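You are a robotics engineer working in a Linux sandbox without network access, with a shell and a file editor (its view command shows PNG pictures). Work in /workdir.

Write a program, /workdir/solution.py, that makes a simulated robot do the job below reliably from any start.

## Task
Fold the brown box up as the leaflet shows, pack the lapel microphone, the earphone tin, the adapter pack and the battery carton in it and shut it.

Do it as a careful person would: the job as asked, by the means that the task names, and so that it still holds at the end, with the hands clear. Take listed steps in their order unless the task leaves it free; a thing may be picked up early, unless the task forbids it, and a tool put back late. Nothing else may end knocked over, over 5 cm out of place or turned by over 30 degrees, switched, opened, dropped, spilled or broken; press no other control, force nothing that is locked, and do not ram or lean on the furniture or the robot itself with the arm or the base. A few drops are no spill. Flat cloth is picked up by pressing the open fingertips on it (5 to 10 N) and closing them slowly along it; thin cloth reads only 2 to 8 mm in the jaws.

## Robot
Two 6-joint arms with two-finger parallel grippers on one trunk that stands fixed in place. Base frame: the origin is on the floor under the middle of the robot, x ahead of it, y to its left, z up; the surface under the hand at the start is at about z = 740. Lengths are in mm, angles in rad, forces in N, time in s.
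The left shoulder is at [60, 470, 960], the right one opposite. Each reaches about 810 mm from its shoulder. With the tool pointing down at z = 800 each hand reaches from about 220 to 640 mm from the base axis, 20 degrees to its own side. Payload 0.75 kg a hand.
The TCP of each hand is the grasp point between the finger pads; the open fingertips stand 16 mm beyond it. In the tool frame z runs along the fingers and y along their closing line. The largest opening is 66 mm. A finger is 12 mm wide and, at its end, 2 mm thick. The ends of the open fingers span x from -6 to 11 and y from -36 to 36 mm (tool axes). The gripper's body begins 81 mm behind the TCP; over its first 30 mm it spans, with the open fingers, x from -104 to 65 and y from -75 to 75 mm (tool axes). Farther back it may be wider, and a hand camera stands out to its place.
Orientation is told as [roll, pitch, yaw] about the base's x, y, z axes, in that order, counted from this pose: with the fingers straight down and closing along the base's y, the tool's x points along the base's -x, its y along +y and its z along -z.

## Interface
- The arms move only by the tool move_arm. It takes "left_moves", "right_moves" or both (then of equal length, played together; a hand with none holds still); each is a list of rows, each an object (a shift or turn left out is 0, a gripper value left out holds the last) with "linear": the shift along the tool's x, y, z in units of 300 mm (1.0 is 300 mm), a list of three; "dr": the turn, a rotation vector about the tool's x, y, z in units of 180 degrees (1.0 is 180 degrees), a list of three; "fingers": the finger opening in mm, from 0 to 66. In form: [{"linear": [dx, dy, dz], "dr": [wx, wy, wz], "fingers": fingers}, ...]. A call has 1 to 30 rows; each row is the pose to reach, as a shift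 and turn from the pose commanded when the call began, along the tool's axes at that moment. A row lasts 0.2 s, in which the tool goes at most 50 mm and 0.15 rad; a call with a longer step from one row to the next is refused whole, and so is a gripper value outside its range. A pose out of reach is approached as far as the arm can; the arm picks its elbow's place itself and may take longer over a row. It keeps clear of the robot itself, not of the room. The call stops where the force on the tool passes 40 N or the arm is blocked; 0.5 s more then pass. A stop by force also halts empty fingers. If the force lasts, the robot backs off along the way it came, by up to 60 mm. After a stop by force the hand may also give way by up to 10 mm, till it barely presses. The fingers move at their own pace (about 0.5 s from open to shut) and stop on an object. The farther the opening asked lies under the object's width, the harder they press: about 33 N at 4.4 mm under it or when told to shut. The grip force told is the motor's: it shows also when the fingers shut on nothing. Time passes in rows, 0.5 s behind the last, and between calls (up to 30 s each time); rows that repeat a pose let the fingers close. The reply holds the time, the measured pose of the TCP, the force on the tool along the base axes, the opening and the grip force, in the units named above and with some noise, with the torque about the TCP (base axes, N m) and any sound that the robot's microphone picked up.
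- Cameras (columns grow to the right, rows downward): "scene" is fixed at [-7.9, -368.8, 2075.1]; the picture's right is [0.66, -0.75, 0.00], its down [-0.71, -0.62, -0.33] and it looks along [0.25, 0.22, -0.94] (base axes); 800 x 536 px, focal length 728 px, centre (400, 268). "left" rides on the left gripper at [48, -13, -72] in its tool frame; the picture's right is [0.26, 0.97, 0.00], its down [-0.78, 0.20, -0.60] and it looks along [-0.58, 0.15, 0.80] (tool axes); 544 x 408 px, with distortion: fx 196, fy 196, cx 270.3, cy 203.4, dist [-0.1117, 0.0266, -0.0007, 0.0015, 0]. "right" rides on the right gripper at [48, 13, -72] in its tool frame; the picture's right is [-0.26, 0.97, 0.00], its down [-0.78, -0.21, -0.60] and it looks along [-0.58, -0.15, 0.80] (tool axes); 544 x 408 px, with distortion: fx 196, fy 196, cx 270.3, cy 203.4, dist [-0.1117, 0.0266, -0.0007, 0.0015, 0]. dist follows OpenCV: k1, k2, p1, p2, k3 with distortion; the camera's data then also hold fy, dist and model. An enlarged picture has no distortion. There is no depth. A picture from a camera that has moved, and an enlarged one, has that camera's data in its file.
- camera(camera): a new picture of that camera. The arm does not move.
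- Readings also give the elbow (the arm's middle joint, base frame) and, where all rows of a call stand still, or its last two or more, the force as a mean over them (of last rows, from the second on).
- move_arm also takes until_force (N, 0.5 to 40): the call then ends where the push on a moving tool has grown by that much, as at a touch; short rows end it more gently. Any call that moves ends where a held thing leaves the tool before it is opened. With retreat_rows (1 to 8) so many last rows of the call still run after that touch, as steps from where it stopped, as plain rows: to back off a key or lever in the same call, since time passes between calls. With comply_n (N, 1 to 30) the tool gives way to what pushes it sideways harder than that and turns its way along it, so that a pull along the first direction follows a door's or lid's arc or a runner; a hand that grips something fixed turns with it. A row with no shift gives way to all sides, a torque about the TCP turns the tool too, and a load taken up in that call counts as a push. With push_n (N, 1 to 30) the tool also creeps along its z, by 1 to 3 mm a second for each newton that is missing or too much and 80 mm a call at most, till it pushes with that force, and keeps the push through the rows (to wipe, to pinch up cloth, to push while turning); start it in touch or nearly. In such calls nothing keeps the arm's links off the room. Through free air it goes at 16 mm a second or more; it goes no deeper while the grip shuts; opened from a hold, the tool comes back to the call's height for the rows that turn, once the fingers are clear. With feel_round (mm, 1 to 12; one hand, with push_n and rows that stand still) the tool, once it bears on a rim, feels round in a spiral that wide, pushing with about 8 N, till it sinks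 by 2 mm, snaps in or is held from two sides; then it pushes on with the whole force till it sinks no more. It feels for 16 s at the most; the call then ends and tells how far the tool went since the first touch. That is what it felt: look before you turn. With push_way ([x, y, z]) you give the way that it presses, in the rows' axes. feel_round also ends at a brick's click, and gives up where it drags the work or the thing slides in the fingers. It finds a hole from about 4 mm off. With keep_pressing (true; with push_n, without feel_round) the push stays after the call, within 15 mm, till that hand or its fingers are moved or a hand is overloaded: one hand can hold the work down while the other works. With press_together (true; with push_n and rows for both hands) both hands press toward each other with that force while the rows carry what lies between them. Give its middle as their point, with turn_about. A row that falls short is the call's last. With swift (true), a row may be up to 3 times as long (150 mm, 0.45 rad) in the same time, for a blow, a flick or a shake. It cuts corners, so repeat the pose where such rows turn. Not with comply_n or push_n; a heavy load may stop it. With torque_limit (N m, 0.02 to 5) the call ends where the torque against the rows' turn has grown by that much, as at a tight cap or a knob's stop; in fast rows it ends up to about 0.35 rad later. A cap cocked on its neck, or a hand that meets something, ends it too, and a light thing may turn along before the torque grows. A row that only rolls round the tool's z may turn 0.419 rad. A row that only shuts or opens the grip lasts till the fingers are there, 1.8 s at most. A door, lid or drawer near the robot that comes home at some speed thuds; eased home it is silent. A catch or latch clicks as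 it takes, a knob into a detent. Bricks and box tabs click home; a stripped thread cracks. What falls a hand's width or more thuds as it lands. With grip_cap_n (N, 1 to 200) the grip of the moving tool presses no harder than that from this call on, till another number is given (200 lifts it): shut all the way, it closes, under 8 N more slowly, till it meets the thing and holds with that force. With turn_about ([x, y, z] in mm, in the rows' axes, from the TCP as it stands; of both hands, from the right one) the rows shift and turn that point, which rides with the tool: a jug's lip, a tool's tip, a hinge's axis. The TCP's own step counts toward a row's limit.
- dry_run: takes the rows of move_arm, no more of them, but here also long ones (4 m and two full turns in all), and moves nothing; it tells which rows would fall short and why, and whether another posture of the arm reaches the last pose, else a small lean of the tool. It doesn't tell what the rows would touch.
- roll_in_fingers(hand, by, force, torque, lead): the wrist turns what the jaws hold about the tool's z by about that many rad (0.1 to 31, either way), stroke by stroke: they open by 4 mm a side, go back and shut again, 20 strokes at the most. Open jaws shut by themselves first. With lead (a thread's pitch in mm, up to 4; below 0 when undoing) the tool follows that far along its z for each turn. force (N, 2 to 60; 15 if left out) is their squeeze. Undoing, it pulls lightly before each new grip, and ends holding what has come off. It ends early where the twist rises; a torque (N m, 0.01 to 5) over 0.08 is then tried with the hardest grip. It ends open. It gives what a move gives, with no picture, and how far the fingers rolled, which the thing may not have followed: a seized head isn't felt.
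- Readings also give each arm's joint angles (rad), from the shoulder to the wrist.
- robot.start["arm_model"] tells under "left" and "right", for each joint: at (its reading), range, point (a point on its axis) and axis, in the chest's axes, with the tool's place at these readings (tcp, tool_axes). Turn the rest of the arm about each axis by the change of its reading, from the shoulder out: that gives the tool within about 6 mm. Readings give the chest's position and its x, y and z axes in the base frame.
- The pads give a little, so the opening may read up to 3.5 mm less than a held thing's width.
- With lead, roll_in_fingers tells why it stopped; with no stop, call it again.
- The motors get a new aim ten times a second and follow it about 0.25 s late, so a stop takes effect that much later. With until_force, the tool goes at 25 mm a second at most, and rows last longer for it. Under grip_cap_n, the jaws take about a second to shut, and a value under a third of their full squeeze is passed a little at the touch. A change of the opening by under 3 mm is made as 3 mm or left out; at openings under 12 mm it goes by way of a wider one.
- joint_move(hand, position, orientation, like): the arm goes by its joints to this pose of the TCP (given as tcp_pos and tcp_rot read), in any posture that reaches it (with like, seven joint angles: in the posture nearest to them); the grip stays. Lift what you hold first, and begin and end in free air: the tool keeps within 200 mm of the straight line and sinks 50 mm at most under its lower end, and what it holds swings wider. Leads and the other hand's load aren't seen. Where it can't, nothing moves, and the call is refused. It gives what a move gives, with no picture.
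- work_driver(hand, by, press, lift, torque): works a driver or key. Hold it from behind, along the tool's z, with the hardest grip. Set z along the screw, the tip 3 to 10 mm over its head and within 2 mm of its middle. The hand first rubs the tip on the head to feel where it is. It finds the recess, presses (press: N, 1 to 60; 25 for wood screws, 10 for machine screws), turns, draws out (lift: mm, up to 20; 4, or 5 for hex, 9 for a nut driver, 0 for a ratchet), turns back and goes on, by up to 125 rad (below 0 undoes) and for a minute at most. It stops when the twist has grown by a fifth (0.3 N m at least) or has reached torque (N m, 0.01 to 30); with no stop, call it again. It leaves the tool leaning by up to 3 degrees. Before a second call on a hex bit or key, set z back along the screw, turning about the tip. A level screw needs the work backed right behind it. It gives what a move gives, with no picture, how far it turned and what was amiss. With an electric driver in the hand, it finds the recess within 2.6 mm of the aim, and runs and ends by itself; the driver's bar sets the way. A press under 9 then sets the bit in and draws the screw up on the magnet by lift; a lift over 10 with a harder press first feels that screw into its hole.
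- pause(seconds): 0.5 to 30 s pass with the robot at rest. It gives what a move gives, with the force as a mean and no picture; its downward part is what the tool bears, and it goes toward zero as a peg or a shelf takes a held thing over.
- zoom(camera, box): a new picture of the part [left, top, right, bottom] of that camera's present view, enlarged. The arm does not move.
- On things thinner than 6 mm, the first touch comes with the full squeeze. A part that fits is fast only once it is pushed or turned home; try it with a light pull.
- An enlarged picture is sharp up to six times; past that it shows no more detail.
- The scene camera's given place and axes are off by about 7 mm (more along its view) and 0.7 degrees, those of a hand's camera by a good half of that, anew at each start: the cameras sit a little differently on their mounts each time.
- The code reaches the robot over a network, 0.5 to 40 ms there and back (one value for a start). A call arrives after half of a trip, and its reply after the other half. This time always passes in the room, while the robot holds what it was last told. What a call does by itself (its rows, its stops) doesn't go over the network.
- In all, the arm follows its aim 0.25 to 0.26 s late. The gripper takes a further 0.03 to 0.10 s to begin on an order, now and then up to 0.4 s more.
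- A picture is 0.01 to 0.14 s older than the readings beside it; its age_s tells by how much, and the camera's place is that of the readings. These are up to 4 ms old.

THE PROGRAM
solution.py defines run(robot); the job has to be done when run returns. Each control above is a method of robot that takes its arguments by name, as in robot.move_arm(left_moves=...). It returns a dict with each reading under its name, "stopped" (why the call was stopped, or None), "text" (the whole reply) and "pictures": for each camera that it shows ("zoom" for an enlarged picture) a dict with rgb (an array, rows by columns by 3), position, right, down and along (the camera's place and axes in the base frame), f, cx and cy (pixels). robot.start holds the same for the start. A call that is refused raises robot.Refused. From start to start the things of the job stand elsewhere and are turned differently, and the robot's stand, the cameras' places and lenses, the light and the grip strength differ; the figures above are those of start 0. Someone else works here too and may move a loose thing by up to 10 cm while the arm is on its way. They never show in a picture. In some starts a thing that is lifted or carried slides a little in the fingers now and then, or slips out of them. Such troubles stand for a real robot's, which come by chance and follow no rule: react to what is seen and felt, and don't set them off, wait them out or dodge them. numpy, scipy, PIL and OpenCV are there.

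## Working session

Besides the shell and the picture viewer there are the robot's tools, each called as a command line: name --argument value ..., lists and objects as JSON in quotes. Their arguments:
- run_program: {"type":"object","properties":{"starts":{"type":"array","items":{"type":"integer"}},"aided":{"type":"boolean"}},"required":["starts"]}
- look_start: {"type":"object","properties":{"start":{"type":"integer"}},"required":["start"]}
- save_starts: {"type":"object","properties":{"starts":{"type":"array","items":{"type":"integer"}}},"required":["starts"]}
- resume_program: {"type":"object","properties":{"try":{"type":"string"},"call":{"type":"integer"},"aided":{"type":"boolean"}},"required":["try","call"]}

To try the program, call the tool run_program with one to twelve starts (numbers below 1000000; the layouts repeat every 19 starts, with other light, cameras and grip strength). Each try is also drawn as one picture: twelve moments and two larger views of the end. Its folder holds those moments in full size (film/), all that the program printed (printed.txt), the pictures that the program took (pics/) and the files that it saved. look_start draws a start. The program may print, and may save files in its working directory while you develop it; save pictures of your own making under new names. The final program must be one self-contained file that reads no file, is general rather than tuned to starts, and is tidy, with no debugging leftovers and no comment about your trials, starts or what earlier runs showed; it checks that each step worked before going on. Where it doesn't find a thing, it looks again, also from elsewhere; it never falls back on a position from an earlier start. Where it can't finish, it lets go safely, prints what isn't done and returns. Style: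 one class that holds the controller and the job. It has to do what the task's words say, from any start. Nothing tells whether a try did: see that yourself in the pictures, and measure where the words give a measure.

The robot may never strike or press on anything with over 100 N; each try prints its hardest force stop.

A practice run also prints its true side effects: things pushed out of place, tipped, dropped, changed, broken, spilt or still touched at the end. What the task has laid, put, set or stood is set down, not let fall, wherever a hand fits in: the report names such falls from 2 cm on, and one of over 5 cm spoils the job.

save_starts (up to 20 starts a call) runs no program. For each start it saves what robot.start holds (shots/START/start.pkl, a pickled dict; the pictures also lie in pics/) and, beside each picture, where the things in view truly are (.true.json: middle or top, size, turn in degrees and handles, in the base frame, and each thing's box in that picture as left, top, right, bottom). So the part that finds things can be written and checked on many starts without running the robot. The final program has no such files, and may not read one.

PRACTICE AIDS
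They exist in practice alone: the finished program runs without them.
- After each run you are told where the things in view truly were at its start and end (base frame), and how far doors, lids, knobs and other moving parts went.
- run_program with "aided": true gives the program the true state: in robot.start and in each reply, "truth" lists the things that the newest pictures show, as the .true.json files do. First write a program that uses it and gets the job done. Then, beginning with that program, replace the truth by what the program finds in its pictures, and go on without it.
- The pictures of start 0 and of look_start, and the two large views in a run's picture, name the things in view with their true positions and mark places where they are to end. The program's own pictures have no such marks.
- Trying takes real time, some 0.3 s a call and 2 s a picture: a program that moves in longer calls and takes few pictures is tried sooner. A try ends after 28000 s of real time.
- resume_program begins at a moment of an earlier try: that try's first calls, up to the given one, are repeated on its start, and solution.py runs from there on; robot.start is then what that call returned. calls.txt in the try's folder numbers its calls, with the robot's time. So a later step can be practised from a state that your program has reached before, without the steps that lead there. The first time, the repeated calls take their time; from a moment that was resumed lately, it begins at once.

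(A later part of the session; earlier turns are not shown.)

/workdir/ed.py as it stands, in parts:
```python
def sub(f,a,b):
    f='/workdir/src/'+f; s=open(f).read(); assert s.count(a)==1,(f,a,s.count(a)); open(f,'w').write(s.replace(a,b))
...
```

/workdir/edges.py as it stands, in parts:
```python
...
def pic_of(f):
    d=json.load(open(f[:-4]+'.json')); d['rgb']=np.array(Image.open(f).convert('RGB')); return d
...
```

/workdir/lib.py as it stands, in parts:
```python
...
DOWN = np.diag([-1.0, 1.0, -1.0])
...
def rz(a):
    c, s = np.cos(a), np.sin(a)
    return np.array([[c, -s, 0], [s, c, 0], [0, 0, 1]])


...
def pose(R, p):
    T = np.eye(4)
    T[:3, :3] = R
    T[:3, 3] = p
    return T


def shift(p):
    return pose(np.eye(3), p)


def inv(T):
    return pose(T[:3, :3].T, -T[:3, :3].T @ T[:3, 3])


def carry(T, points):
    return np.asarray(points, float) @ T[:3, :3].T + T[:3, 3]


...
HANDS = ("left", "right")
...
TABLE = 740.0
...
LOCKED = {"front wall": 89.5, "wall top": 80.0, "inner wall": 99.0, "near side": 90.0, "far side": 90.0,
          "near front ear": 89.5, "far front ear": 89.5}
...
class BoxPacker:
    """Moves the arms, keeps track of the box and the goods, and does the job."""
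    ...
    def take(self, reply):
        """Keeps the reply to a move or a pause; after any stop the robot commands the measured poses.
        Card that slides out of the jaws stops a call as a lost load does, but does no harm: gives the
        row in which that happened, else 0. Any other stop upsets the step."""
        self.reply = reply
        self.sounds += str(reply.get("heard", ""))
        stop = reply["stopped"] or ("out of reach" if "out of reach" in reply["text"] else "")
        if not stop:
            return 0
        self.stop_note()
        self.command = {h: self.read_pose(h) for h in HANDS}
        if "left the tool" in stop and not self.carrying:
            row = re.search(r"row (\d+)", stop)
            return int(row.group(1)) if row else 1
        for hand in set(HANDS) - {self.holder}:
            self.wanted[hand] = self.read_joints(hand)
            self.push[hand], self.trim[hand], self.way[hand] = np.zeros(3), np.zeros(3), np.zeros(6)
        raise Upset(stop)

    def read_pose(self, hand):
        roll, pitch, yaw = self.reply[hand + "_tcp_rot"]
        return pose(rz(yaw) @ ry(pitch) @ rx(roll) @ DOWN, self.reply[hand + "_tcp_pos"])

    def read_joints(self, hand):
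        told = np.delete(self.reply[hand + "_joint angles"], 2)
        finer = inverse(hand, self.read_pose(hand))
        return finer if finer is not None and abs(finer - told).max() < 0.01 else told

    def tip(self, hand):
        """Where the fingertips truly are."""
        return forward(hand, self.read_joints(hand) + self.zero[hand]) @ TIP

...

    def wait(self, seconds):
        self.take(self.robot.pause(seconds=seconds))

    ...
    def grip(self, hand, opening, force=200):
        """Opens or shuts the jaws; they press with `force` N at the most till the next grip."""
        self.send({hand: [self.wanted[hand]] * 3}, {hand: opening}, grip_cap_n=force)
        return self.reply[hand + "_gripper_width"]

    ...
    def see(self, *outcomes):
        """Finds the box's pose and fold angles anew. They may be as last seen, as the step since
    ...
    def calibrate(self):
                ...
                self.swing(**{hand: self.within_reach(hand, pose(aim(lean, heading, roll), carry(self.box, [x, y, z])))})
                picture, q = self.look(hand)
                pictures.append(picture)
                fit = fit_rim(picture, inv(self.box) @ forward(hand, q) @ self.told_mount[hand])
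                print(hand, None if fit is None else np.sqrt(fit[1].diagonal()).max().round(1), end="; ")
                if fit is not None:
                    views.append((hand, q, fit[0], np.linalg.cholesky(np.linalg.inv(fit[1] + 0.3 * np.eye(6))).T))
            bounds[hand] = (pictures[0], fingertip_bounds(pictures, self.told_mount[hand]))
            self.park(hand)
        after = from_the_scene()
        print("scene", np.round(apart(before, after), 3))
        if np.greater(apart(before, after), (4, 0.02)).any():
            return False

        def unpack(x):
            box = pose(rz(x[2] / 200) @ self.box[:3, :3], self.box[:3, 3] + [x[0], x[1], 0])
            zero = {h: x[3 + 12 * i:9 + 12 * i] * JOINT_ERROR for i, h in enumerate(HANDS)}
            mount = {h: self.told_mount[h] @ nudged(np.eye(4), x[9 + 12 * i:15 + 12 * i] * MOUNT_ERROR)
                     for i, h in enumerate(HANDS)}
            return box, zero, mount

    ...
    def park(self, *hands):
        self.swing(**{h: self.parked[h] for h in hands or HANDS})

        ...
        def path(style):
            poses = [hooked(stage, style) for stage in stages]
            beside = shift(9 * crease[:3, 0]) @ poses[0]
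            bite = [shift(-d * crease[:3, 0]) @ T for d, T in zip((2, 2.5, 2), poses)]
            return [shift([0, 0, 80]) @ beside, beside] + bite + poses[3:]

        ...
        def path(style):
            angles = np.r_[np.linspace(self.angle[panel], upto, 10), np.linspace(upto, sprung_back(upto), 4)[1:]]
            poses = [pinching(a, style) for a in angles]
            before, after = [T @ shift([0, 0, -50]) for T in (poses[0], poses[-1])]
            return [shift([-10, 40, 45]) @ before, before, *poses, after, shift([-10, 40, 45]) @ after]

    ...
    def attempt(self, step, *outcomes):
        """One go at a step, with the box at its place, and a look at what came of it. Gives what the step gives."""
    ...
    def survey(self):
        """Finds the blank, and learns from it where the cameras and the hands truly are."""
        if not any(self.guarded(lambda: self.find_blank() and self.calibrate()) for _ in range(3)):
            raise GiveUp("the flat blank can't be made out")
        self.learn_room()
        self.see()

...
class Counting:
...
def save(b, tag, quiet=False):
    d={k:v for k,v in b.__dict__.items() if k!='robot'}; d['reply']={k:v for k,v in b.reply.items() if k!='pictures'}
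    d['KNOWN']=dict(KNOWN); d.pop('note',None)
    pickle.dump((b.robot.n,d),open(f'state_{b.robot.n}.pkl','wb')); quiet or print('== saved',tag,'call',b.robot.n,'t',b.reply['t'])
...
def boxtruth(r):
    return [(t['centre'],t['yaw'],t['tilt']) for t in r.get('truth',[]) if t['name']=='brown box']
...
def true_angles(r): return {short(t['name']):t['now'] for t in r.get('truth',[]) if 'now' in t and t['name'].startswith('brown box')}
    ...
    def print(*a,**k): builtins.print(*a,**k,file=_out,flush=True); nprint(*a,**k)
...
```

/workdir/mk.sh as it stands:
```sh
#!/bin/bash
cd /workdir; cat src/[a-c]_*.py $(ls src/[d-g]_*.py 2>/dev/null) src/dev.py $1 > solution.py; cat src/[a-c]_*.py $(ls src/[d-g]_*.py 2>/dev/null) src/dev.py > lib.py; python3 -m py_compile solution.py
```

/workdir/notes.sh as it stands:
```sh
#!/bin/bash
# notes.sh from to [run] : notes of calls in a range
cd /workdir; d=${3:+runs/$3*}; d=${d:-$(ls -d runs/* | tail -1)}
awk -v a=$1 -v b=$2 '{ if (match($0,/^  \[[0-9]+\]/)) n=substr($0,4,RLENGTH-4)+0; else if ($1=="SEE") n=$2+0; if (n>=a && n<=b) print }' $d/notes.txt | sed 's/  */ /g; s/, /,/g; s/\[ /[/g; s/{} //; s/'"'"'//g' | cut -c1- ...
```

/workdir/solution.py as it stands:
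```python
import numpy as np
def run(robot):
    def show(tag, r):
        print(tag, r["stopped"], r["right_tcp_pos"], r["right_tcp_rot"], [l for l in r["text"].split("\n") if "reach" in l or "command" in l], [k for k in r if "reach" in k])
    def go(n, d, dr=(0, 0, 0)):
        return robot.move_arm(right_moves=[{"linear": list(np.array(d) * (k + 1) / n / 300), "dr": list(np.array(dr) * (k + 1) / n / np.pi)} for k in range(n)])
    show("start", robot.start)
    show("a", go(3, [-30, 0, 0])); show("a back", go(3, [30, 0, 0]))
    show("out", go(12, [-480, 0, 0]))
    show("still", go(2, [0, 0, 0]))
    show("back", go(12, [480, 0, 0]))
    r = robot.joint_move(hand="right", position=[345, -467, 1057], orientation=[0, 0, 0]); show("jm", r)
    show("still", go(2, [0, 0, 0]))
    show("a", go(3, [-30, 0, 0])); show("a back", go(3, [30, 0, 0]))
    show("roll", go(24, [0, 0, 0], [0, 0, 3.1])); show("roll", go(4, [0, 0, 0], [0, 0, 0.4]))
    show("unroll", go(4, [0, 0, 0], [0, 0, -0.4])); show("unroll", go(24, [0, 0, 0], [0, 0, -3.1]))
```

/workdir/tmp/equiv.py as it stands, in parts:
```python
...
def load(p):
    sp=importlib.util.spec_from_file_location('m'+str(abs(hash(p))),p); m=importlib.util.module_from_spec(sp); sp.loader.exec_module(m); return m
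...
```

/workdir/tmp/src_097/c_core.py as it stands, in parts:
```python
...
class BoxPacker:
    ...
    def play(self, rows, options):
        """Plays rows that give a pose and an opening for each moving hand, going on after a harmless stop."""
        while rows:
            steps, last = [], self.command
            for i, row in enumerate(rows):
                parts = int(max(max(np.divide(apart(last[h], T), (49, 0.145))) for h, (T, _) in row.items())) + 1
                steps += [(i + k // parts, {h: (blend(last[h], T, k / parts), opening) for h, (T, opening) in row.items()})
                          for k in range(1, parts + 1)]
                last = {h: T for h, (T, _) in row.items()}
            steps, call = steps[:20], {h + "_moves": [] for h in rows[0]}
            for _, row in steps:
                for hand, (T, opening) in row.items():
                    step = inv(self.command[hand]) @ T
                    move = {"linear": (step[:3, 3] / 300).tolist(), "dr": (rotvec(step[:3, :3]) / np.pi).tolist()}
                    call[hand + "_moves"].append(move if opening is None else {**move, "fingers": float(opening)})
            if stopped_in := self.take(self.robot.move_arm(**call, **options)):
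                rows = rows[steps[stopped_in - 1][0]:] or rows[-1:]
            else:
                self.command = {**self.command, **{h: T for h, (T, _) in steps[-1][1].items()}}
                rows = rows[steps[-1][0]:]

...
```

run_program --starts '[0]' --aided true

```text
start 0: the program ran to its end; ended at 26 s after 13 calls; force stops 0; side effects: none; picture: runs/103_start0/film.png
truly, at the start (base frame, mm): brown box middle [398.0, -14.0, 741.0], turned 16.0 degrees; lapel microphone middle [486.0, -363.0, 754.0], turned -101.0 degrees; brown box inside top [397.0, -12.0, 743.0], turned 16.0 degrees; earphone tin middle [408.0, -343.0, 754.0], turned -104.0 degrees; adapter pack middle [335.0, -324.0, 754.0], turned -107.0 degrees; battery carton middle [270.0, -308.0, 753.0], turned -100.0 degrees; brown box left side middle [281.0, -47.0, 741.0], turned to 0.0 degrees (shut 90.0, open 0.0); brown box left back ear middle [250.0, 65.0, 741.0], turned to 0.0 degrees (shut 90.0, open 0.0); brown box back wall middle [366.0, 98.0, 741.0], turned to -0.0 degrees (shut 90.0, open 0.0); brown box left front ear middle [313.0, -160.0, 741.0], turned to -0.0 degrees (shut 90.0, open 0.0); brown box front wall middle [429.0, -126.0, 741.0], turned to -0.0 degrees (shut 90.0, open 0.0); goods tray middle [381.0, -336.0, 745.0], turned -104.0 degrees; brown box left lid wing middle [228.0, 178.0, 741.0], turned to 0.0 degrees (shut 90.0, open 0.0); brown box wall top middle [437.0, -153.0, 741.0], turned to -0.0 degrees (shut 90.0, open 0.0); brown box lid middle [336.0, 205.0, 741.0], turned to 0.0 degrees (shut 90.0, open 0.0); brown box inner wall middle [444.0, -179.0, 741.0], turned to 0.0 degrees (shut 90.0, open 0.0)
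truly, at the end (base frame, mm): brown box middle [398.0, -14.0, 741.0], turned 16.0 degrees; lapel microphone middle [486.0, -363.0, 754.0], turned -101.0 degrees; brown box inside top [397.0, -12.0, 743.0], turned 16.0 degrees; earphone tin middle [408.0, -343.0, 754.0], turned -104.0 degrees; adapter pack middle [335.0, -324.0, 754.0], turned -107.0 degrees; battery carton middle [270.0, -308.0, 753.0], turned -100.0 degrees; brown box left side middle [281.0, -47.0, 741.0], turned to 0.0 degrees (shut 90.0, open 0.0); brown box left back ear middle [250.0, 65.0, 741.0], turned to 0.0 degrees (shut 90.0, open 0.0); brown box back wall middle [366.0, 98.0, 741.0], turned to -0.0 degrees (shut 90.0, open 0.0); brown box left front ear middle [313.0, -160.0, 741.0], turned to -0.0 degrees (shut 90.0, open 0.0); brown box front wall middle [429.0, -126.0, 741.0], turned to -0.0 degrees (shut 90.0, open 0.0); goods tray middle [381.0, -336.0, 745.0], turned -104.0 degrees; brown box wall top middle [437.0, -153.0, 741.0], turned to -0.0 degrees (shut 90.0, open 0.0); brown box left lid wing middle [228.0, 178.0, 741.0], turned to 0.0 degrees (shut 90.0, open 0.0); brown box inner wall middle [444.0, -179.0, 741.0], turned to 0.0 degrees (shut 90.0, open 0.0); brown box lid middle [336.0, 205.0, 741.0], turned to 0.0 degrees (shut 90.0, open 0.0)
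truly, parts that move: brown box left side turns from 90 (shut) to 0 (open) degrees: 0 at the start, 0 to 0 on the way, 0 at the end; brown box left back ear turns from 90 (shut) to 0 (open) degrees: 0 at the start, 0 to 0 on the way, 0 at the end; brown box back wall turns from 90 (shut) to 0 (open) degrees: -0 at the start, -0 to -0 on the way, -0 at the end; brown box left front ear turns from 90 (shut) to 0 (open) degrees: -0 at the start, -0 to -0 on the way, -0 at the end; brown box front wall turns from 90 (shut) to 0 (open) degrees: -0 at the start, -0 to -0 on the way, -0 at the end; brown box left lid wing turns from 90 (shut) to 0 (open) degrees: 0 at the start, 0 to 0 on the way, 0 at the end; brown box wall top turns from 90 (shut) to 0 (open) degrees: -0 at the start, -0 to -0 on the way, -0 at the end; brown box lid turns from 90 (shut) to 0 (open) degrees: 0 at the start, 0 to 0 on the way, 0 at the end
start None [345.0, -467.4, 1057.5] [0.0, 0.012, -0.004] [] []
a None [372.9, -467.0, 1056.1] [0.0, 0.019, -0.004] [] []
a back None [348.6, -467.5, 1056.2] [0.0, 0.015, -0.003] [] []
out None [587.2, -466.6, 1051.3] [0.0, 0.021, -0.002] ['right hand out of reach, approached as far as the arm can: row 7 (row 7: the arm is stretched; short by 41.0 mm and 0.0 rad)'] ['right hand out of reach, approached as far as the arm can']
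still None [586.8, -467.0, 1058.2] [0.0, 0.003, -0.002] [] []
back None [107.5, -465.9, 1061.5] [0.0, -0.001, -0.004] [] []
jm None [340.8, -465.6, 1051.7] [0.0, 0.021, -0.003] [] []
still None [341.2, -465.6, 1051.7] [0.0, 0.021, -0.003] [] []
a None [370.4, -466.0, 1051.5] [0.0, 0.021, -0.003] [] []
a back None [346.9, -466.4, 1051.8] [0.0, 0.017, -0.004] [] []
roll None [345.9, -467.2, 1051.7] [-0.004, -0.019, -3.047] [] []
roll None [345.7, -468.8, 1051.5] [-0.007, -0.019, -3.061] ['right hand out of reach, approached as far as the arm can: row 1 (row 1: joint 6 at its end (1 is at the shoulder); short by 1.0 mm and 0.087 rad)'] ['right hand out of reach, approached as far as the arm can']
unroll None [344.5, -469.2, 1051.4] [-0.017, -0.016, -2.665] [] []
unroll None [344.4, -469.7, 1051.7] [0.014, 0.016, 0.433] [] []
```

```bash
cd /workdir && cat ed.py && python3 - <<'E'
from ed import *
import re
s=open('src/c_core.py').read()
old='''    def wait(self, seconds):
'''
new='''    def realign(self, hand):
        """Commands a hand in free air outright, as after a row that fell short its command is known only roughly."""
        T = self.command[hand]
        turn = Rotation.from_matrix(T[:3, :3] @ DOWN).as_euler("xyz")
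        self.take(self.robot.joint_move(hand=hand, position=T[:3, 3].tolist(), orientation=turn.tolist(),
                                        like=self.reply[hand + "_joint angles"]))

    def wait(self, seconds):
'''
assert s.count(old)==1
s=s.replace(old,new)
old='''        """Keeps the reply to a move or a pause; after any stop the robot commands the measured poses.
        Card that slides out of the jaws stops a call as a lost load does, but does no harm: gives the
        row in which that happened, else 0. Any other stop upsets the step."""'''
new='''        """Keeps the reply to a move or a pause; after a stop the robot commands the measured poses.
        Card that slides out of the jaws stops a call as a lost load does, but does no harm: gives the
        row in which that happened, else 0. Any other stop, or a row that falls short, upsets the step."""'''
assert s.count(old)==1
s=s.replace(old,new)
open('src/c_core.py','w').write(s)
s=open('src/f_job.py').read()
old='''                    self.park(hand)
                    self.grip(hand, 66)
                    break
'''
new='''                    self.park(hand)
                    self.realign(hand)
                    self.grip(hand, 66)
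                    break
'''
assert s.count(old)==1
open('src/f_job.py','w').write(s.replace(old,new))
E
cat > rebuild.py <<'E'
# rebuild.py RUN : the calibration of a final-build try, from its pictures
import sys,glob,json,pickle,os
import lib
from lib import *
from edges import pic_of
def rebuild(run):
    fs=sorted(glob.glob(run+'/pics/*.png')); start={k:pic_of(f'{run}/pics/000_{k}.png') for k in ('left','right','scene')}
    queue=[f for f in fs if not os.path.basename(f).startswith('000')]
    class R:
        n=0; Refused=KeyError; last={}
        def camera(s,camera):
            f=queue.pop(0); assert f.endswith(camera+'.png'),f; return {'pictures':{camera:pic_of(f)}}
        def zoom(s,camera,box):
            f=queue.pop(0); assert f.endswith('zoom.png'),f; return {'pictures':{'zoom':pic_of(f)}}
    r=R(); r.start={'pictures':start}
    st=pickle.load(open(f'shots/{run.split("start")[-1]}/start.pkl','rb')); r.start={**st,'pictures':start}; r.start.pop('truth',None); r._r=r
    b=BoxPacker(r)
    def send(joints,*a,**k):
        for h,q in joints.items(): b.wanted[h]=q[-1]
    b.send=send; b.read_joints=lambda h:b.wanted[h]; b.see_note=lambda *a:None
    b.survey(); del b.send,b.read_joints,b.see_note
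    return b
if __name__=='__main__':
    run=glob.glob('runs/'+sys.argv[1]+'*')[0]; b=rebuild(run)
    d={k:v for k,v in b.__dict__.items() if k not in('robot','reply')}
    pickle.dump(d,open(run+'/calib.pkl','wb'))
E
./mk.sh e15.py; ls shots | tr '\n' ' ' | cut -c1-300
```

```text
def sub(f,a,b):
    f='/workdir/src/'+f; s=open(f).read(); assert s.count(a)==1,(f,a,s.count(a)); open(f,'w').write(s.replace(a,b))
def between(f,a,b,new):
    f='/workdir/src/'+f; s=open(f).read(); assert s.count(a)==1,(f,a,s.count(a)); i=s.index(a); j=s.index(b,i+1) if b else len(s); open(f,'w').write(s[:i]+new+s[j:])
0 1 10 11 12 13 14 15 16 17 18 19 2 20 200 201 202 203 204 205 206 207 208 209 21 210 211 212 213 214 215 216 217 218 219 220 221 222 223 224 225 226 227 228 229 23 230 231 232 233 234 235 236 237 238 239 240 241 242 243 244 245 246 247 248 249 250 251 252 253 254 255 256 257 258 259 260 261 262 263
```

save_starts --starts '[1024,1025]'

```text
shots/1024: start.pkl, pics/000_scene.true.json, pics/000_right.true.json, pics/000_left.true.json
shots/1025: start.pkl, pics/000_scene.true.json, pics/000_right.true.json, pics/000_left.true.json
```

```bash
cd /workdir && python3 rebuild.py 098_start1025 && python3 rebuild.py 098_start1024; grep -A1 "cal rms" runs/099_start1025/out.txt; ./notes.sh 728 790 099_start1025
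```

```text
hidden left [0. 0.]
hidden right [0. 0. 0. 0.]
blank [448.  60. 740.] -4.0 0.95173854
scene fit True
left 0.4; left 0.4; left 0.7; left 0.7; left 0.5; left 0.4; right 0.4; right 0.8; right 0.9; right 0.9; right 0.6; right 1.2; scene fit True
scene [0.1 0. ]

cal rms 0.7 fingers [ 1.1 -0.1  0.1  0.2 -0.  -0.4 -0.4  0.1  0.3  0.6  0.1 -0.1 -0.  -0.2 -0.3 -0.7 -0.3 -0.2 -0.1  1.3] box [447.2   60.89 740.  ] -3.37
{'left': array([ 0.5,  0.1,  0.3, -3.3,  1.1, -0.5]), 'right': array([-1.1, -0.2, -0.1,  4.6, -0.3,  1.9])} [-3.  -0.4  1.1 -1.9  0.6  0.4] [-1.5  3.7 -1.6 -1.1  0.3  0.7] 0.37
hidden left [0. 0.]
hidden right [0. 0. 0. 0.]
blank [464.  40. 740.] -4.0 0.85923845
scene fit True
left None; left 0.7; left 1.6; left 3.0; left 0.8; left 0.5; right 0.5; right 0.7; right 0.7; right None; right 0.8; right 1.1; scene fit True
scene [0.01 0.  ]

cal rms 0.63 fingers [ 1.3 -0.2  0.2  0.2 -0.2 -0.5 -0.4  0.2  0.3  0.6  0.4  0.3  0.3 -0.1 -0.1 -0.1  0.  -0.1 -0.7  0.6] box [436.63  42.31 740.  ] -3.18
{'left': array([-0.9, -0.2,  0.2,  1.6,  0.6,  1.4]), 'right': array([-0.2, -0.2, -0. ,  0.9,  0.8,  0.5])} [ 3.1  6.8  1.9 -0.9  2.5 -1.5] [-0.7  0.4  4.1 -0.4  0.5  0.2] 0.41
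cal rms 0.66 fingers [ 1.1 -0.2  0.1  0.2  0.  -0.5 -0.4  0.   0.3  0.6  0.2  0.1  0.1 -0.1 -0.1 -0.4 -0.2 -0.2 -0.2  1. ] box [447.45  61.04 740.  ] -3.31
{'left': array([ 0.5,  0.1,  0.3, -3.3,  1.1, -0.5]), 'right': array([-1.1, -0.2, -0.1,  4.6, -0.3,  1.8])} [-3.1 -0.4  1.1 -2.   0.8  0.4] [-1.5  3.9 -1.5 -1.   0.6  0.6] 0.39
 [739] r stop [-31,-99,37] [35,-99,38] e [2 -1 2] w66 g0 box [1 1] -0.1
 [743] l over [-29,10,98] [36,11,98] e [4 4 -1] w66 g0 {lid: 62.0,back wall: 90.5} box [0 1] -0.7
 [750] r on lid [0,-86,130] [0,-33,123] e [0 1 2] w53 g0 {near back ear: 90.0,far back ear: 90.0} box [0 1] -0.7
 [757] l stop [-32,98,37] [33,99,37] e [2 2 2] w66 g0 {back wall: 89.6} box [0 1] -0.7
 [758] r f0 [-0. -0. 0.] [0,-83,126] [0,-33,124] e [0 1 3] w50 g0 {lid: 59.5} box [0 1] -0.7
 [759] r f1 [1. 0. -2.] [1,-36,122] [2,-81,116] e [1 -2 0] w46 g1 {flap: 65.3,lid: 62.8} box [1 1] -0.7
 [760] r f2 [1. 1. -2.] [2,-78,111] [2,-36,122] e [2 -3 0] w43 g1 {flap: 77.6,lid: 63.8,back wall: 88.6} box [1 1] -0.4
 [761] r f3 [0. 2. -2.] [2,-72,110] [2,-36,123] e [2 -2 1] w38 g0 {flap: 88.3,lid: 65.4,back wall: 87.4} box [1 1] -0.4
 [762] r f4 [0. 3. -3.] [2,-69,105] [2,-38,120] e [3 -3 0] w35 g1 {flap: 93.6,lid: 69.3,back wall: 84.7} box [1 1] -0.4
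 [763] r insist [-0. 4. -3.] [2,-68,105] [2,-37,120] e [3 -2 0] w35 g1 box [1 1] -0.4
 [764] r insist [-1. 4. -4.] [2,-68,105] [2,-37,120] e [3 -2 0] w35 g1 box [1 1] -0.4
 [765] r insist [-1. 5. -4.] [2,-68,105] [2,-37,120] e [2 -2 0] w35 g1 box [1 1] -0.4
 [766] r f0 [-2. 5. -4.] [2,-69,95] [2,-38,112] e [-2 2 1] w35 g2 {flap: 102.3,lid: 72.3} box [-3 2] -0.1
 [767] r f1 [-1. 6. -5.] [3,-73,79] [3,-43,97] e [-2 1 -4] w35 g1 {flap: 103.3,lid: 76.8,back wall: 85.7} box [-4 3] -0.4
 [768] r f2 [-2. 4. -2.] [3,-77,73] [3,-47,91] e [-2 1 -1] w35 g1 {flap: 96.3,lid: 78.9} box [-4 3] -0.4
 [769] r f3 [-1. 4. -2.] [2,-80,65] [3,-50,81] e [-2 1 -1] w34 g2 {flap: 92.1,lid: 82.2} box [-4 3] -0.1
 [770] r f0 [-1. 3. -1.] [2,-81,62] [2,-48,80] e [-2 4 1] w38 g0 box [-4 3] -0.1
 [771] r f1 [-1. 1. -1.] [2,-88,60] [2,-47,78] e [-2 4 0] w45 g0 {flap: 91.1} box [-4 1] -0.1
 [772] r f2 [-1. -0. -0.] [3,-99,68] [3,-47,78] e [-1 3 1] w52 g0 box [-4 1] -0.1
 [773] r f3 [-1. -1. -1.] [3,-47,76] [4,-103,77] e [-1 3 1] w56 g0 {lid: 83.6} box [-4 0] -0.4
 [774] r f4 [-1. -2. -1.] [4,-106,81] [4,-51,70] e [-1 0 0] w56 g0 {lid: 86.0,back wall: 86.8} box [-4 0] -0.4
 [775] r f5 [-0. -2. -1.] [5,-109,71] [5,-51,59] e [0 -1 0] w59 g0 {flap: 89.1,lid: 89.8} box [-4 0] -0.4
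 [776] r f6 [-0. -1. -1.] [5,-109,63] [5,-52,52] e [0 -1 1] w59 g0 {flap: 87.0,lid: 92.6} box [-4 0] -0.4
 [776] r pressed [5,-109,63] [5,-52,52] e [0 -1 1] w59 g0 box [-4 0] -0.4
SEE 782 shut [427. -49.] -0.1 {front wall: 89.5,wall top: 80.0,inner wall: 99.0,back wall: 87.7,lid: 96.8,flap: 86.9,near side: 90.0,near front ear: 89.5,near back ear: 88.0,near wing: 93.2,far side: 90.0,far front ear: 
The box is folded,packed and shut.
```

```bash
cd /workdir && cat > e27.py <<'E'
def revive(robot, run, n, box, angle):
    d=pickle.load(open('/workdir/runs/'+run+'/calib.pkl','rb')); b=BoxPacker.__new__(BoxPacker); b.__dict__.update(d); b.robot=Counting(robot,n); OWNER.append(b)
    b.reply=robot.start; b.frame=None; b.sounds='click'
    for h in HANDS:
        b.command[h]=b.read_pose(h); b.wanted[h]=b.read_joints(h); b.realign(h)
    b.box=box; b.angle.update(LOCKED); b.angle.update(angle); b.seen=dict(b.angle); b.locked=tuple(LOCKED); b.place=box
    return b
def run(robot):
    b=revive(robot,'098_start1025',720,shift([430,-53,TABLE]),{'back wall':39,'lid':10,'flap':58,'near wing':90,'far wing':90,'near back ear':87,'far back ear':87})
    b.see()
    b.attempt(b.shut,{"back wall": 50.0, "lid": 44.0, "flap": 68.0})
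E
./mk.sh e27.py
```

```text
(no output)
```

resume_program --try "098_start1025" --call 720 --aided true

```text
start 1025: the program ran to its end; ended at 1362 s after 51 calls; force stops 0; side effects: none; picture: runs/105_start1025/film.png
truly, at the start (base frame, mm): brown box middle [449.0, 56.0, 741.0], turned -4.0 degrees; lapel microphone middle [535.0, -300.0, 754.0], turned -100.0 degrees; brown box inside top [449.0, 58.0, 743.0], turned -4.0 degrees; earphone tin middle [456.0, -282.0, 754.0], turned -103.0 degrees; adapter pack middle [383.0, -265.0, 754.0], turned -106.0 degrees; battery carton middle [318.0, -250.0, 753.0], turned -99.0 degrees; brown box left side middle [328.0, 64.0, 741.0], turned to 0.0 degrees (shut 90.0, open 0.0); brown box left front ear middle [321.0, -53.0, 741.0], turned to -0.0 degrees (shut 90.0, open 0.0); brown box front wall middle [442.0, -60.0, 741.0], turned to -0.0 degrees (shut 90.0, open 0.0); brown box wall top middle [440.0, -88.0, 741.0], turned to -0.0 degrees (shut 90.0, open 0.0); brown box left back ear middle [336.0, 179.0, 741.0], turned to 0.0 degrees (shut 90.0, open 0.0); brown box inner wall middle [438.0, -115.0, 741.0], turned to 0.0 degrees (shut 90.0, open 0.0); brown box back wall middle [457.0, 172.0, 741.0], turned to -0.0 degrees (shut 90.0, open 0.0); goods tray middle [430.0, -276.0, 745.0], turned -103.0 degrees; brown box right side middle [570.0, 49.0, 741.0], turned to 0.0 degrees (shut 90.0, open 0.0); brown box right front ear middle [563.0, -69.0, 741.0], turned to -0.0 degrees (shut 90.0, open 0.0)
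truly, at the end (base frame, mm): brown box middle [430.0, -55.0, 741.0], turned -1.0 degrees; lapel microphone middle [464.0, -83.0, 753.0], turned -91.0 degrees; brown box inside top [430.0, -53.0, 743.0], turned -1.0 degrees; earphone tin middle [466.0, -5.0, 753.0], turned -104.0 degrees; adapter pack middle [392.0, -86.0, 753.0], turned -91.0 degrees; battery carton middle [394.0, -10.0, 752.0], turned -91.0 degrees; goods tray middle [430.0, -276.0, 745.0], turned -103.0 degrees
truly, parts that move: brown box left side turns from 90 (shut) to 0 (open) degrees: 0 at the start, 0 to 158 on the way, 89.7 at the end; brown box left front ear turns from 90 (shut) to 0 (open) degrees: -0 at the start, -68.8 to 144.3 on the way, 89.6 at the end; brown box front wall turns from 90 (shut) to 0 (open) degrees: -0 at the start, -0.3 to 90.6 on the way, 89.5 at the end; brown box wall top turns from 90 (shut) to 0 (open) degrees: -0 at the start, -0 to 97.6 on the way, 80.6 at the end; brown box left back ear turns from 90 (shut) to 0 (open) degrees: 0 at the start, -68.8 to 145.8 on the way, 89.4 at the end; brown box inner wall turns from 90 (shut) to 0 (open) degrees: 0 at the start, -0.3 to 109.3 on the way, 98.5 at the end; brown box back wall turns from 90 (shut) to 0 (open) degrees: -0 at the start, -0.1 to 90.5 on the way, 87.5 at the end; brown box right side turns from 90 (shut) to 0 (open) degrees: 0 at the start, 0 to 154.8 on the way, 89.9 at the end
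```

```bash
cd /workdir && ./notes.sh 720 800
```

```text
SEE 723 flat [432. -49.] -0.4 {front wall: 89.5,wall top: 80.0,inner wall: 99.0,back wall: 34.7,lid: 2.7,flap: 55.6,near side: 90.0,near front ear: 89.5,near back ear: 85.8,near wing: 88.6,far side: 90.0,far front ear: 8
STEP shut 723
 easiest right -1 15.6
 [728] r stop [-33,-98,36] [33,-99,35] e [0 -1 0] w66 g0 {flap: 56.9,lid: -0.4} box [0 0] 0.3
 [732] l over [-31,14,89] [35,14,89] e [2 7 -10] w66 g0 {lid: 65.9,back wall: 90.5} box [0 1] 0.4
 [739] r on lid [0,-85,130] [0,-32,122] e [0 1 1] w54 g0 {near back ear: 90.0,far back ear: 90.0} box [0 0] 0.4
 [746] l stop [-32,99,36] [34,98,35] e [1 2 0] w66 g0 {lid: 63.7,back wall: 87.8} box [0 0] 0.4
 [747] r f0 [0. 0. 0.] [-1,-82,126] [-1,-31,124] e [0 2 3] w51 g0 {lid: 61.2,back wall: 88.8} box [0 0] 0.4
 [748] r f1 [1. -0. -1.] [1,-82,117] [1,-35,122] e [1 -2 1] w47 g0 {flap: 61.9,lid: 63.7} box [0 0] 0.4
 [749] r f2 [1. 1. -2.] [1,-78,112] [2,-36,121] e [2 -3 0] w42 g1 {flap: 74.5,lid: 65.3,back wall: 87.5} box [0 0] 0.4
 [750] r f3 [2. 3. -3.] [1,-71,110] [2,-35,121] e [2 -2 0] w38 g1 {flap: 86.8,lid: 67.5,back wall: 85.2} box [0 0] 0.4
 [751] r f4 [1. 4. -3.] [2,-67,106] [2,-37,119] e [2 -2 1] w32 g1 {flap: 97.4,lid: 69.1,back wall: 84.2} box [0 0] 0.4
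 [752] r insist [1. 4. -4.] [2,-67,105] [2,-37,119] e [2 -2 0] w32 g1 box [0 0] 0.4
 [753] r insist [0. 5. -4.] [2,-67,105] [2,-37,119] e [1 -3 0] w32 g1 box [-1 0] 0.1
 [754] r insist [1. 6. -4.] [2,-67,106] [2,-37,119] e [1 -2 0] w32 g2 box [-1 0] 0.1
 [755] r f0 [2. 6. -4.] [2,-67,96] [2,-39,112] e [1 1 2] w32 g1 {flap: 103.6,lid: 71.7} box [-2 1] 0.1
 [756] r f1 [1. 6. -5.] [2,-73,83] [3,-45,100] e [0 0 0] w32 g1 {flap: 102.1,lid: 75.6,back wall: 85.4} box [-2 1] 0.1
 [757] r f2 [1. 6. -5.] [2,-77,74] [3,-48,91] e [0 0 0] w33 g3 {flap: 97.1,lid: 78.7} box [-3 2] 0.1
 [758] r f3 [1. 6. -5.] [3,-80,65] [3,-51,80] e [0 0 -1] w33 g2 {flap: 91.6,lid: 82.4,back wall: 86.4} box [-3 2] 0.1
 [759] r f0 [1. 6. -4.] [1,-80,61] [1,-47,79] e [-2 3 0] w38 g1 box [-4 2] 0.1
 [760] r f1 [2. 5. -4.] [-2,-85,62] [-2,-43,79] e [-5 6 1] w45 g0 box [-4 1] 0.1
 [761] r f2 [3. 3. -4.] [1,-96,68] [1,-45,77] e [-2 4 1] w52 g0 box [-3 0] 0.1
 [762] r f3 [3. 1. -4.] [1,-103,76] [2,-47,74] e [-1 1 0] w56 g1 {lid: 84.5} box [-3 -1] 0.4
 [763] r f4 [3. 1. -4.] [2,-104,80] [2,-49,69] e [0 1 -1] w56 g0 {lid: 86.4} box [-3 -1] 0.4
 [764] r f5 [2. 0. -3.] [2,-106,72] [2,-51,60] e [0 0 1] w56 g0 {flap: 89.3,lid: 89.6} box [-3 -1] 0.4
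 [765] r f6 [3. 1. -4.] [2,-107,62] [2,-52,50] e [0 -1 0] w56 g0 {flap: 86.3,lid: 93.4,back wall: 87.5} box [-3 -1] 0.4
 [765] r pressed [2,-107,62] [2,-52,50] e [0 -1 0] w56 g0 box [-3 -1] 0.4
SEE 771 shut [429. -50.] -0.8 {front wall: 89.5,wall top: 80.0,inner wall: 99.0,back wall: 87.5,lid: 96.9,flap: 86.8,near side: 90.0,near front ear: 89.5,near back ear: 85.8,near wing: 88.6,far side: 90.0,far front ear: 
```

```bash
cd /workdir && cat > e28.py <<'E'
def run(robot):
    d=pickle.load(open('/workdir/runs/098_start1025/calib.pkl','rb')); b=BoxPacker.__new__(BoxPacker); b.__dict__.update(d); b.robot=Counting(robot,0); b.reply=robot.start
    r=robot.camera(camera='scene'); B=shift([2,3,0])@pose(rz(np.radians(-0.4)),[430,-52,TABLE])
    out=[robot.start['t'],robot.start['stopped'],{k:v for k,v in true_angles(r).items() if k in('lid','flap','back wall','wall top','inner wall','near wing','far wing')},boxtruth(r)]
    for h in HANDS:
        w=robot.start[h+'_gripper_width']; T=inv(B)@b.tip(h); out+=[h,[carry(T,[0,s*w/2,0]).round().astype(int).tolist() for s in (1,-1)],w,robot.start[h+'_wrist_force']]
    builtins.print(*out)
    for h in ('right','left'): Image.fromarray(robot.camera(camera=h)['pictures'][h]['rgb']).save(f's_{h}.png')
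E
./mk.sh e28.py
```

```text
(no output)
```

resume_program --try "098_start1025" --call 744 --aided true

```text
start 1025: the program ran to its end; ended at 1327 s after 3 calls; force stops 0; side effects: kit box back is still touched; kit box lid is still touched; picture: runs/106_start1025/film.png
truly, at the start (base frame, mm): brown box middle [449.0, 56.0, 741.0], turned -4.0 degrees; lapel microphone middle [535.0, -300.0, 754.0], turned -100.0 degrees; brown box inside top [449.0, 58.0, 743.0], turned -4.0 degrees; earphone tin middle [456.0, -282.0, 754.0], turned -103.0 degrees; adapter pack middle [383.0, -265.0, 754.0], turned -106.0 degrees; battery carton middle [318.0, -250.0, 753.0], turned -99.0 degrees; brown box left side middle [328.0, 64.0, 741.0], turned to 0.0 degrees (shut 90.0, open 0.0); brown box left front ear middle [321.0, -53.0, 741.0], turned to -0.0 degrees (shut 90.0, open 0.0); brown box front wall middle [442.0, -60.0, 741.0], turned to -0.0 degrees (shut 90.0, open 0.0); brown box wall top middle [440.0, -88.0, 741.0], turned to -0.0 degrees (shut 90.0, open 0.0); brown box left back ear middle [336.0, 179.0, 741.0], turned to 0.0 degrees (shut 90.0, open 0.0); brown box inner wall middle [438.0, -115.0, 741.0], turned to 0.0 degrees (shut 90.0, open 0.0); brown box back wall middle [457.0, 172.0, 741.0], turned to -0.0 degrees (shut 90.0, open 0.0); goods tray middle [430.0, -276.0, 745.0], turned -103.0 degrees; brown box right side middle [570.0, 49.0, 741.0], turned to 0.0 degrees (shut 90.0, open 0.0); brown box right front ear middle [563.0, -69.0, 741.0], turned to -0.0 degrees (shut 90.0, open 0.0)
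truly, at the end (base frame, mm): brown box middle [433.0, -53.0, 741.0], turned -1.0 degrees; brown box lid flap middle [432.0, -131.0, 864.0], turned to 56.6 degrees (shut 90.0, open 0.0); brown box back wall middle [434.0, 38.0, 766.0], turned to 89.8 degrees (shut 90.0, open 0.0); brown box lid middle [433.0, -38.0, 832.0], turned to 61.7 degrees (shut 90.0, open 0.0); brown box wall top middle [432.0, -142.0, 791.0], turned to 80.5 degrees (shut 90.0, open 0.0); brown box front wall middle [432.0, -145.0, 766.0], turned to 89.5 degrees (shut 90.0, open 0.0); brown box left lid wing middle [341.0, -48.0, 817.0], turned to 89.1 degrees (shut 90.0, open 0.0); brown box left side middle [336.0, -52.0, 766.0], turned to 89.7 degrees (shut 90.0, open 0.0); goods tray middle [430.0, -276.0, 745.0], turned -103.0 degrees; leaflet middle [728.0, 29.0, 873.0], turned -91.0 degrees
truly, parts that move: brown box left side turns from 90 (shut) to 0 (open) degrees: 0 at the start, 0 to 89.7 on the way, 89.7 at the end; brown box left front ear turns from 90 (shut) to 0 (open) degrees: -0 at the start, -0 to -0 on the way, -0 at the end; brown box front wall turns from 90 (shut) to 0 (open) degrees: -0 at the start, -0 to 89.5 on the way, 89.5 at the end; brown box wall top turns from 90 (shut) to 0 (open) degrees: -0 at the start, -0 to 80.5 on the way, 80.5 at the end; brown box left back ear turns from 90 (shut) to 0 (open) degrees: 0 at the start, 0 to 90 on the way, 89.6 at the end; brown box inner wall turns from 90 (shut) to 0 (open) degrees: 0 at the start, 0 to 98.6 on the way, 98.5 at the end; brown box back wall turns from 90 (shut) to 0 (open) degrees: -0 at the start, -0 to 90.5 on the way, 89.8 at the end; brown box right side turns from 90 (shut) to 0 (open) degrees: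 0 at the start, 0 to 89.9 on the way, 89.9 at the end
1326.4 None {'flap': 56.6, 'back wall': 89.7, 'lid': 61.7, 'wall top': 80.5, 'inner wall': 98.5, 'far wing': 89.7, 'near wing': 89.1} [([433.0, -53.0, 741.0], -1.0, 0)] left [[32, 98, 37], [-33, 98, 36]] 65.5 [-6.1, 4.7, 3.2] right [[-1, -34, 121], [-1, -86, 128]] 52.8 [0.1, 1.1, 3.1]
```

resume_program --try "098_start1025" --call 749 --aided true

```text
start 1025: the program ran to its end; ended at 1332 s after 3 calls; force stops 0; side effects: kit box back is still touched; kit box flap is still touched; picture: runs/107_start1025/film.png
truly, at the start (base frame, mm): brown box middle [449.0, 56.0, 741.0], turned -4.0 degrees; lapel microphone middle [535.0, -300.0, 754.0], turned -100.0 degrees; brown box inside top [449.0, 58.0, 743.0], turned -4.0 degrees; earphone tin middle [456.0, -282.0, 754.0], turned -103.0 degrees; adapter pack middle [383.0, -265.0, 754.0], turned -106.0 degrees; battery carton middle [318.0, -250.0, 753.0], turned -99.0 degrees; brown box left side middle [328.0, 64.0, 741.0], turned to 0.0 degrees (shut 90.0, open 0.0); brown box left front ear middle [321.0, -53.0, 741.0], turned to -0.0 degrees (shut 90.0, open 0.0); brown box front wall middle [442.0, -60.0, 741.0], turned to -0.0 degrees (shut 90.0, open 0.0); brown box wall top middle [440.0, -88.0, 741.0], turned to -0.0 degrees (shut 90.0, open 0.0); brown box left back ear middle [336.0, 179.0, 741.0], turned to 0.0 degrees (shut 90.0, open 0.0); brown box inner wall middle [438.0, -115.0, 741.0], turned to 0.0 degrees (shut 90.0, open 0.0); brown box back wall middle [457.0, 172.0, 741.0], turned to -0.0 degrees (shut 90.0, open 0.0); goods tray middle [430.0, -276.0, 745.0], turned -103.0 degrees; brown box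 right side middle [570.0, 49.0, 741.0], turned to 0.0 degrees (shut 90.0, open 0.0); brown box right front ear middle [563.0, -69.0, 741.0], turned to -0.0 degrees (shut 90.0, open 0.0)
truly, at the end (base frame, mm): brown box middle [434.0, -52.0, 741.0], turned -1.0 degrees; brown box lid flap middle [433.0, -120.0, 848.0], turned to 89.2 degrees (shut 90.0, open 0.0); brown box back wall middle [435.0, 42.0, 766.0], turned to 84.3 degrees (shut 90.0, open 0.0); brown box wall top middle [433.0, -140.0, 791.0], turned to 80.5 degrees (shut 90.0, open 0.0); brown box lid middle [434.0, -33.0, 828.0], turned to 69.8 degrees (shut 90.0, open 0.0); brown box inner wall middle [433.0, -137.0, 768.0], turned to 98.5 degrees (shut 90.0, open 0.0); brown box front wall middle [433.0, -144.0, 766.0], turned to 89.5 degrees (shut 90.0, open 0.0); brown box left lid wing middle [342.0, -44.0, 812.0], turned to 89.0 degrees (shut 90.0, open 0.0); brown box right side middle [530.0, -53.0, 766.0], turned to 89.8 degrees (shut 90.0, open 0.0); brown box left side middle [337.0, -51.0, 766.0], turned to 89.7 degrees (shut 90.0, open 0.0); goods tray middle [430.0, -276.0, 745.0], turned -103.0 degrees; leaflet middle [728.0, 29.0, 873.0], turned -91.0 degrees
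truly, parts that move: brown box left side turns from 90 (shut) to 0 (open) degrees: 0 at the start, 0 to 89.7 on the way, 89.7 at the end; brown box left front ear turns from 90 (shut) to 0 (open) degrees: -0 at the start, -0 to -0 on the way, -0 at the end; brown box front wall turns from 90 (shut) to 0 (open) degrees: -0 at the start, -0 to 89.5 on the way, 89.5 at the end; brown box wall top turns from 90 (shut) to 0 (open) degrees: -0 at the start, -0 to 80.5 on the way, 80.5 at the end; brown box left back ear turns from 90 (shut) to 0 (open) degrees: 0 at the start, 0 to 0 on the way, 0 at the end; brown box inner wall turns from 90 (shut) to 0 (open) degrees: 0 at the start, 0 to 98.5 on the way, 98.5 at the end; brown box back wall turns from 90 (shut) to 0 (open) degrees: -0 at the start, -0 to 90.3 on the way, 84.3 at the end; brown box right side turns from 90 (shut) to 0 (open) degrees: 0 at the start, 0 to 89.8 on the way, 89.8 at the end
1332.3 stopped in row 2 (right hand): the held thing left the tool; the commanded pose is now the measured one {'flap': 89.3, 'back wall': 84.3, 'wall top': 80.5, 'lid': 69.8, 'near wing': 89.0} [([434.0, -52.0, 741.0], -1.0, 0)] left [[37, 103, 35], [-29, 103, 34]] 65.5 [-2.6, 2.2, 0.1] right [[3, -38, 119], [3, -68, 105]] 33.2 [2.4, 1.3, 1.6]
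```

resume_program --try "098_start1025" --call 753 --aided true

```text
start 1025: the program ran to its end; ended at 1337 s after 3 calls; force stops 0; side effects: kit box back is still touched; kit box flap is still touched; picture: runs/108_start1025/film.png
truly, at the start (base frame, mm): brown box middle [449.0, 56.0, 741.0], turned -4.0 degrees; lapel microphone middle [535.0, -300.0, 754.0], turned -100.0 degrees; brown box inside top [449.0, 58.0, 743.0], turned -4.0 degrees; earphone tin middle [456.0, -282.0, 754.0], turned -103.0 degrees; adapter pack middle [383.0, -265.0, 754.0], turned -106.0 degrees; battery carton middle [318.0, -250.0, 753.0], turned -99.0 degrees; brown box left side middle [328.0, 64.0, 741.0], turned to 0.0 degrees (shut 90.0, open 0.0); brown box left front ear middle [321.0, -53.0, 741.0], turned to -0.0 degrees (shut 90.0, open 0.0); brown box front wall middle [442.0, -60.0, 741.0], turned to -0.0 degrees (shut 90.0, open 0.0); brown box wall top middle [440.0, -88.0, 741.0], turned to -0.0 degrees (shut 90.0, open 0.0); brown box left back ear middle [336.0, 179.0, 741.0], turned to 0.0 degrees (shut 90.0, open 0.0); brown box inner wall middle [438.0, -115.0, 741.0], turned to 0.0 degrees (shut 90.0, open 0.0); brown box back wall middle [457.0, 172.0, 741.0], turned to -0.0 degrees (shut 90.0, open 0.0); goods tray middle [430.0, -276.0, 745.0], turned -103.0 degrees; brown box right side middle [570.0, 49.0, 741.0], turned to 0.0 degrees (shut 90.0, open 0.0); brown box right front ear middle [563.0, -69.0, 741.0], turned to -0.0 degrees (shut 90.0, open 0.0)
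truly, at the end (base frame, mm): brown box middle [432.0, -49.0, 741.0], turned -1.0 degrees; brown box lid flap middle [431.0, -116.0, 849.0], turned to 92.3 degrees (shut 90.0, open 0.0); brown box back wall middle [433.0, 45.0, 766.0], turned to 84.2 degrees (shut 90.0, open 0.0); brown box wall top middle [431.0, -138.0, 791.0], turned to 80.5 degrees (shut 90.0, open 0.0); brown box lid middle [432.0, -30.0, 829.0], turned to 69.3 degrees (shut 90.0, open 0.0); brown box inner wall middle [431.0, -134.0, 768.0], turned to 98.5 degrees (shut 90.0, open 0.0); brown box front wall middle [431.0, -141.0, 766.0], turned to 89.5 degrees (shut 90.0, open 0.0); brown box left lid wing middle [340.0, -40.0, 813.0], turned to 88.9 degrees (shut 90.0, open 0.0); brown box right side middle [528.0, -51.0, 766.0], turned to 89.8 degrees (shut 90.0, open 0.0); brown box left side middle [335.0, -48.0, 766.0], turned to 89.7 degrees (shut 90.0, open 0.0); goods tray middle [430.0, -276.0, 745.0], turned -103.0 degrees; leaflet middle [728.0, 29.0, 873.0], turned -91.0 degrees
truly, parts that move: brown box left side turns from 90 (shut) to 0 (open) degrees: 0 at the start, 0 to 89.7 on the way, 89.7 at the end; brown box left front ear turns from 90 (shut) to 0 (open) degrees: -0 at the start, -0 to -0 on the way, -0 at the end; brown box front wall turns from 90 (shut) to 0 (open) degrees: -0 at the start, -0 to 89.5 on the way, 89.5 at the end; brown box wall top turns from 90 (shut) to 0 (open) degrees: -0 at the start, -0 to 80.5 on the way, 80.5 at the end; brown box left back ear turns from 90 (shut) to 0 (open) degrees: 0 at the start, 0 to 0 on the way, 0 at the end; brown box inner wall turns from 90 (shut) to 0 (open) degrees: 0 at the start, 0 to 98.5 on the way,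 98.5 at the end; brown box back wall turns from 90 (shut) to 0 (open) degrees: -0 at the start, -0 to 84.3 on the way, 84.2 at the end; brown box right side turns from 90 (shut) to 0 (open) degrees: 0 at the start, 0 to 89.8 on the way, 89.8 at the end
1336.4 None {'flap': 92.1, 'back wall': 84.2, 'wall top': 80.5, 'lid': 69.3, 'inner wall': 98.5, 'near wing': 88.9} [([432.0, -49.0, 741.0], -1.0, 0)] left [[40, 106, 35], [-26, 105, 34]] 65.5 [1.5, 0.4, -0.4] right [[1, -34, 120], [1, -64, 106]] 33.6 [8.6, 2.9, -0.7]
```

```bash
cd /workdir && python3 - <<'E'
from ed import *
sub('c_core.py','''        """Plays rows that give a pose and an opening for each moving hand, going on after a harmless stop."""
        while rows:
''','''        """Plays rows that give a pose and an opening for each moving hand. After a harmless stop it goes on,
        and gives a hand that was to hold still its command back."""
        still = {h: (T, None) for h, T in self.command.items()}
        while rows:
''')
sub('c_core.py','''                rows = rows[steps[stopped_in - 1][0]:] or rows[-1:]
''','''                rows = [{**still, **row} for row in rows[steps[stopped_in - 1][0]:] or rows[-1:]]
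''')
E
sed -n 1,75p src/b_blank.py | cut -c1-170
```

```text
# ---------------------------------------------------------------- the blank
# Box frame: origin on the table under the middle of the floor panel, x across the blank and away
# from the robot, y along it toward the lid, z up.

TABLE = 740.0
CARD = 2.8
HALF_OUTLINE = [(76, 355.5), (87.7, 314.8), (93, 314.8), (93, 308), (133.3, 292.2), (133.3, 192.4),
                (122.5, 171.6), (109, 155.3), (99.5, 149.5), (93, 147.6), (93, 141.7), (97, 141.7), (97, 89),
                (100, 89), (100, 145.2), (134.4, 145.2), (143.8, 126), (143.8, 88.8), (145.6, 88.8),
                (145.6, -88.6), (143.8, -88.6), (143.8, -127.2), (134, -147.2), (100, -147.2), (100, -141),
                (94.2, -141), (90.8, -193.3), (70, -193.3), (69, -196.3), (37.5, -196.3), (36.5, -193.3)]
OUTLINE = np.array(HALF_OUTLINE + [(-x, y) for x, y in HALF_OUTLINE[::-1]])


def mirrored(half):
    """A whole outline from its far half."""
    return half + [(-x, y) for x, y in half[::-1]]


# Each panel: the panel it hangs on, a point of its crease, the way from there to its free edge
# (degrees from +x) and its corners, all as they lie in the flat blank.
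PANELS = {
    "floor": (None, (0, 0), 0, mirrored([(96.5, 91.6), (96.5, -91.6)])),
    "front wall": ("floor", (0, -91.6), -90, mirrored([(98, -91.6), (98, -140.5)])),
    "wall top": ("front wall", (0, -140.5), -90, mirrored([(94.2, -140.5), (94, -147.4)])),
    "inner wall": ("wall top", (0, -147.4), -90, mirrored([(94, -147.4), (90.8, -193.3)])),
    "back wall": ("floor", (0, 91.6), 90, mirrored([(97, 140.5), (97, 91.6)])),
    "lid": ("back wall", (0, 140.5), 90, mirrored([(92.5, 314), (92.5, 140.5)])),
    "flap": ("lid", (0, 314), 90, mirrored([(76, 355.5), (88, 314)])),
}
ENDS = {"near": -1, "far": 1}
for end, s in ENDS.items():
    for name, parent, crease, way, corners in [
            ("side", "floor", (96.5, 0), 90 - 90 * s, [(145.6, 88.6), (145.6, -88.6), (96.5, -88.6), (96.5, 88.6)]),
            ("front ear", end + " side", (122, -88.3), -90,
             [(143.8, -88.3), (143.8, -127.2), (134, -147.2), (100, -147.2), (100, -88.3)]),
            ("back ear", end + " side", (122, 88.3), 90,
             [(134.4, 145.2), (143.8, 126), (143.8, 88.3), (100, 88.3), (100, 145.2)]),
            ("wing", "lid", (92, 227), 90 - 90 * s,
             [(133.3, 292.2), (133.3, 192.4), (122.5, 171.6), (109, 155.3), (99.5, 149.5), (92, 147.6), (92, 308.4)])]:
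        PANELS[f"{end} {name}"] = (parent, (s * crease[0], crease[1]), way, [(s * x, y) for x, y in corners[::s]])


@cache
def crease_of(panel):
    """A crease's frame in the flat blank: x toward the free edge, y along the crease, z up."""
    _, point, way, _ = PANELS[panel]
    return pose(rz(np.radians(way)), [*point, CARD / 2])


def width_of(panel):
    """From a panel's crease to its free edge."""
    return carry(inv(crease_of(panel)), [(x, y, 0) for x, y in PANELS[panel][3]])[:, 0].max()


def sprung_back(angle):
    """The angle at which a panel rests after it was held at another for some seconds."""
    return 0.63 * (angle - 9)


def folded(angles):
    """For each panel, the motion from the flat blank to where these fold angles (degrees) put it."""
    motions = {"floor": np.eye(4)}
    for panel, (parent, *_) in PANELS.items():
        if parent:
            crease = crease_of(panel)
            motions[panel] = motions[parent] @ crease @ pose(ry(-np.radians(angles[panel])), 0) @ inv(crease)
    return motions


def outline_samples(step=5.0):
    """Points along the flat blank's rim (box frame) with their outward normals."""
    points, normals = [], []
    for a, b in zip(OUTLINE, np.roll(OUTLINE, -1, 0)):
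        length = np.linalg.norm(b - a)
```

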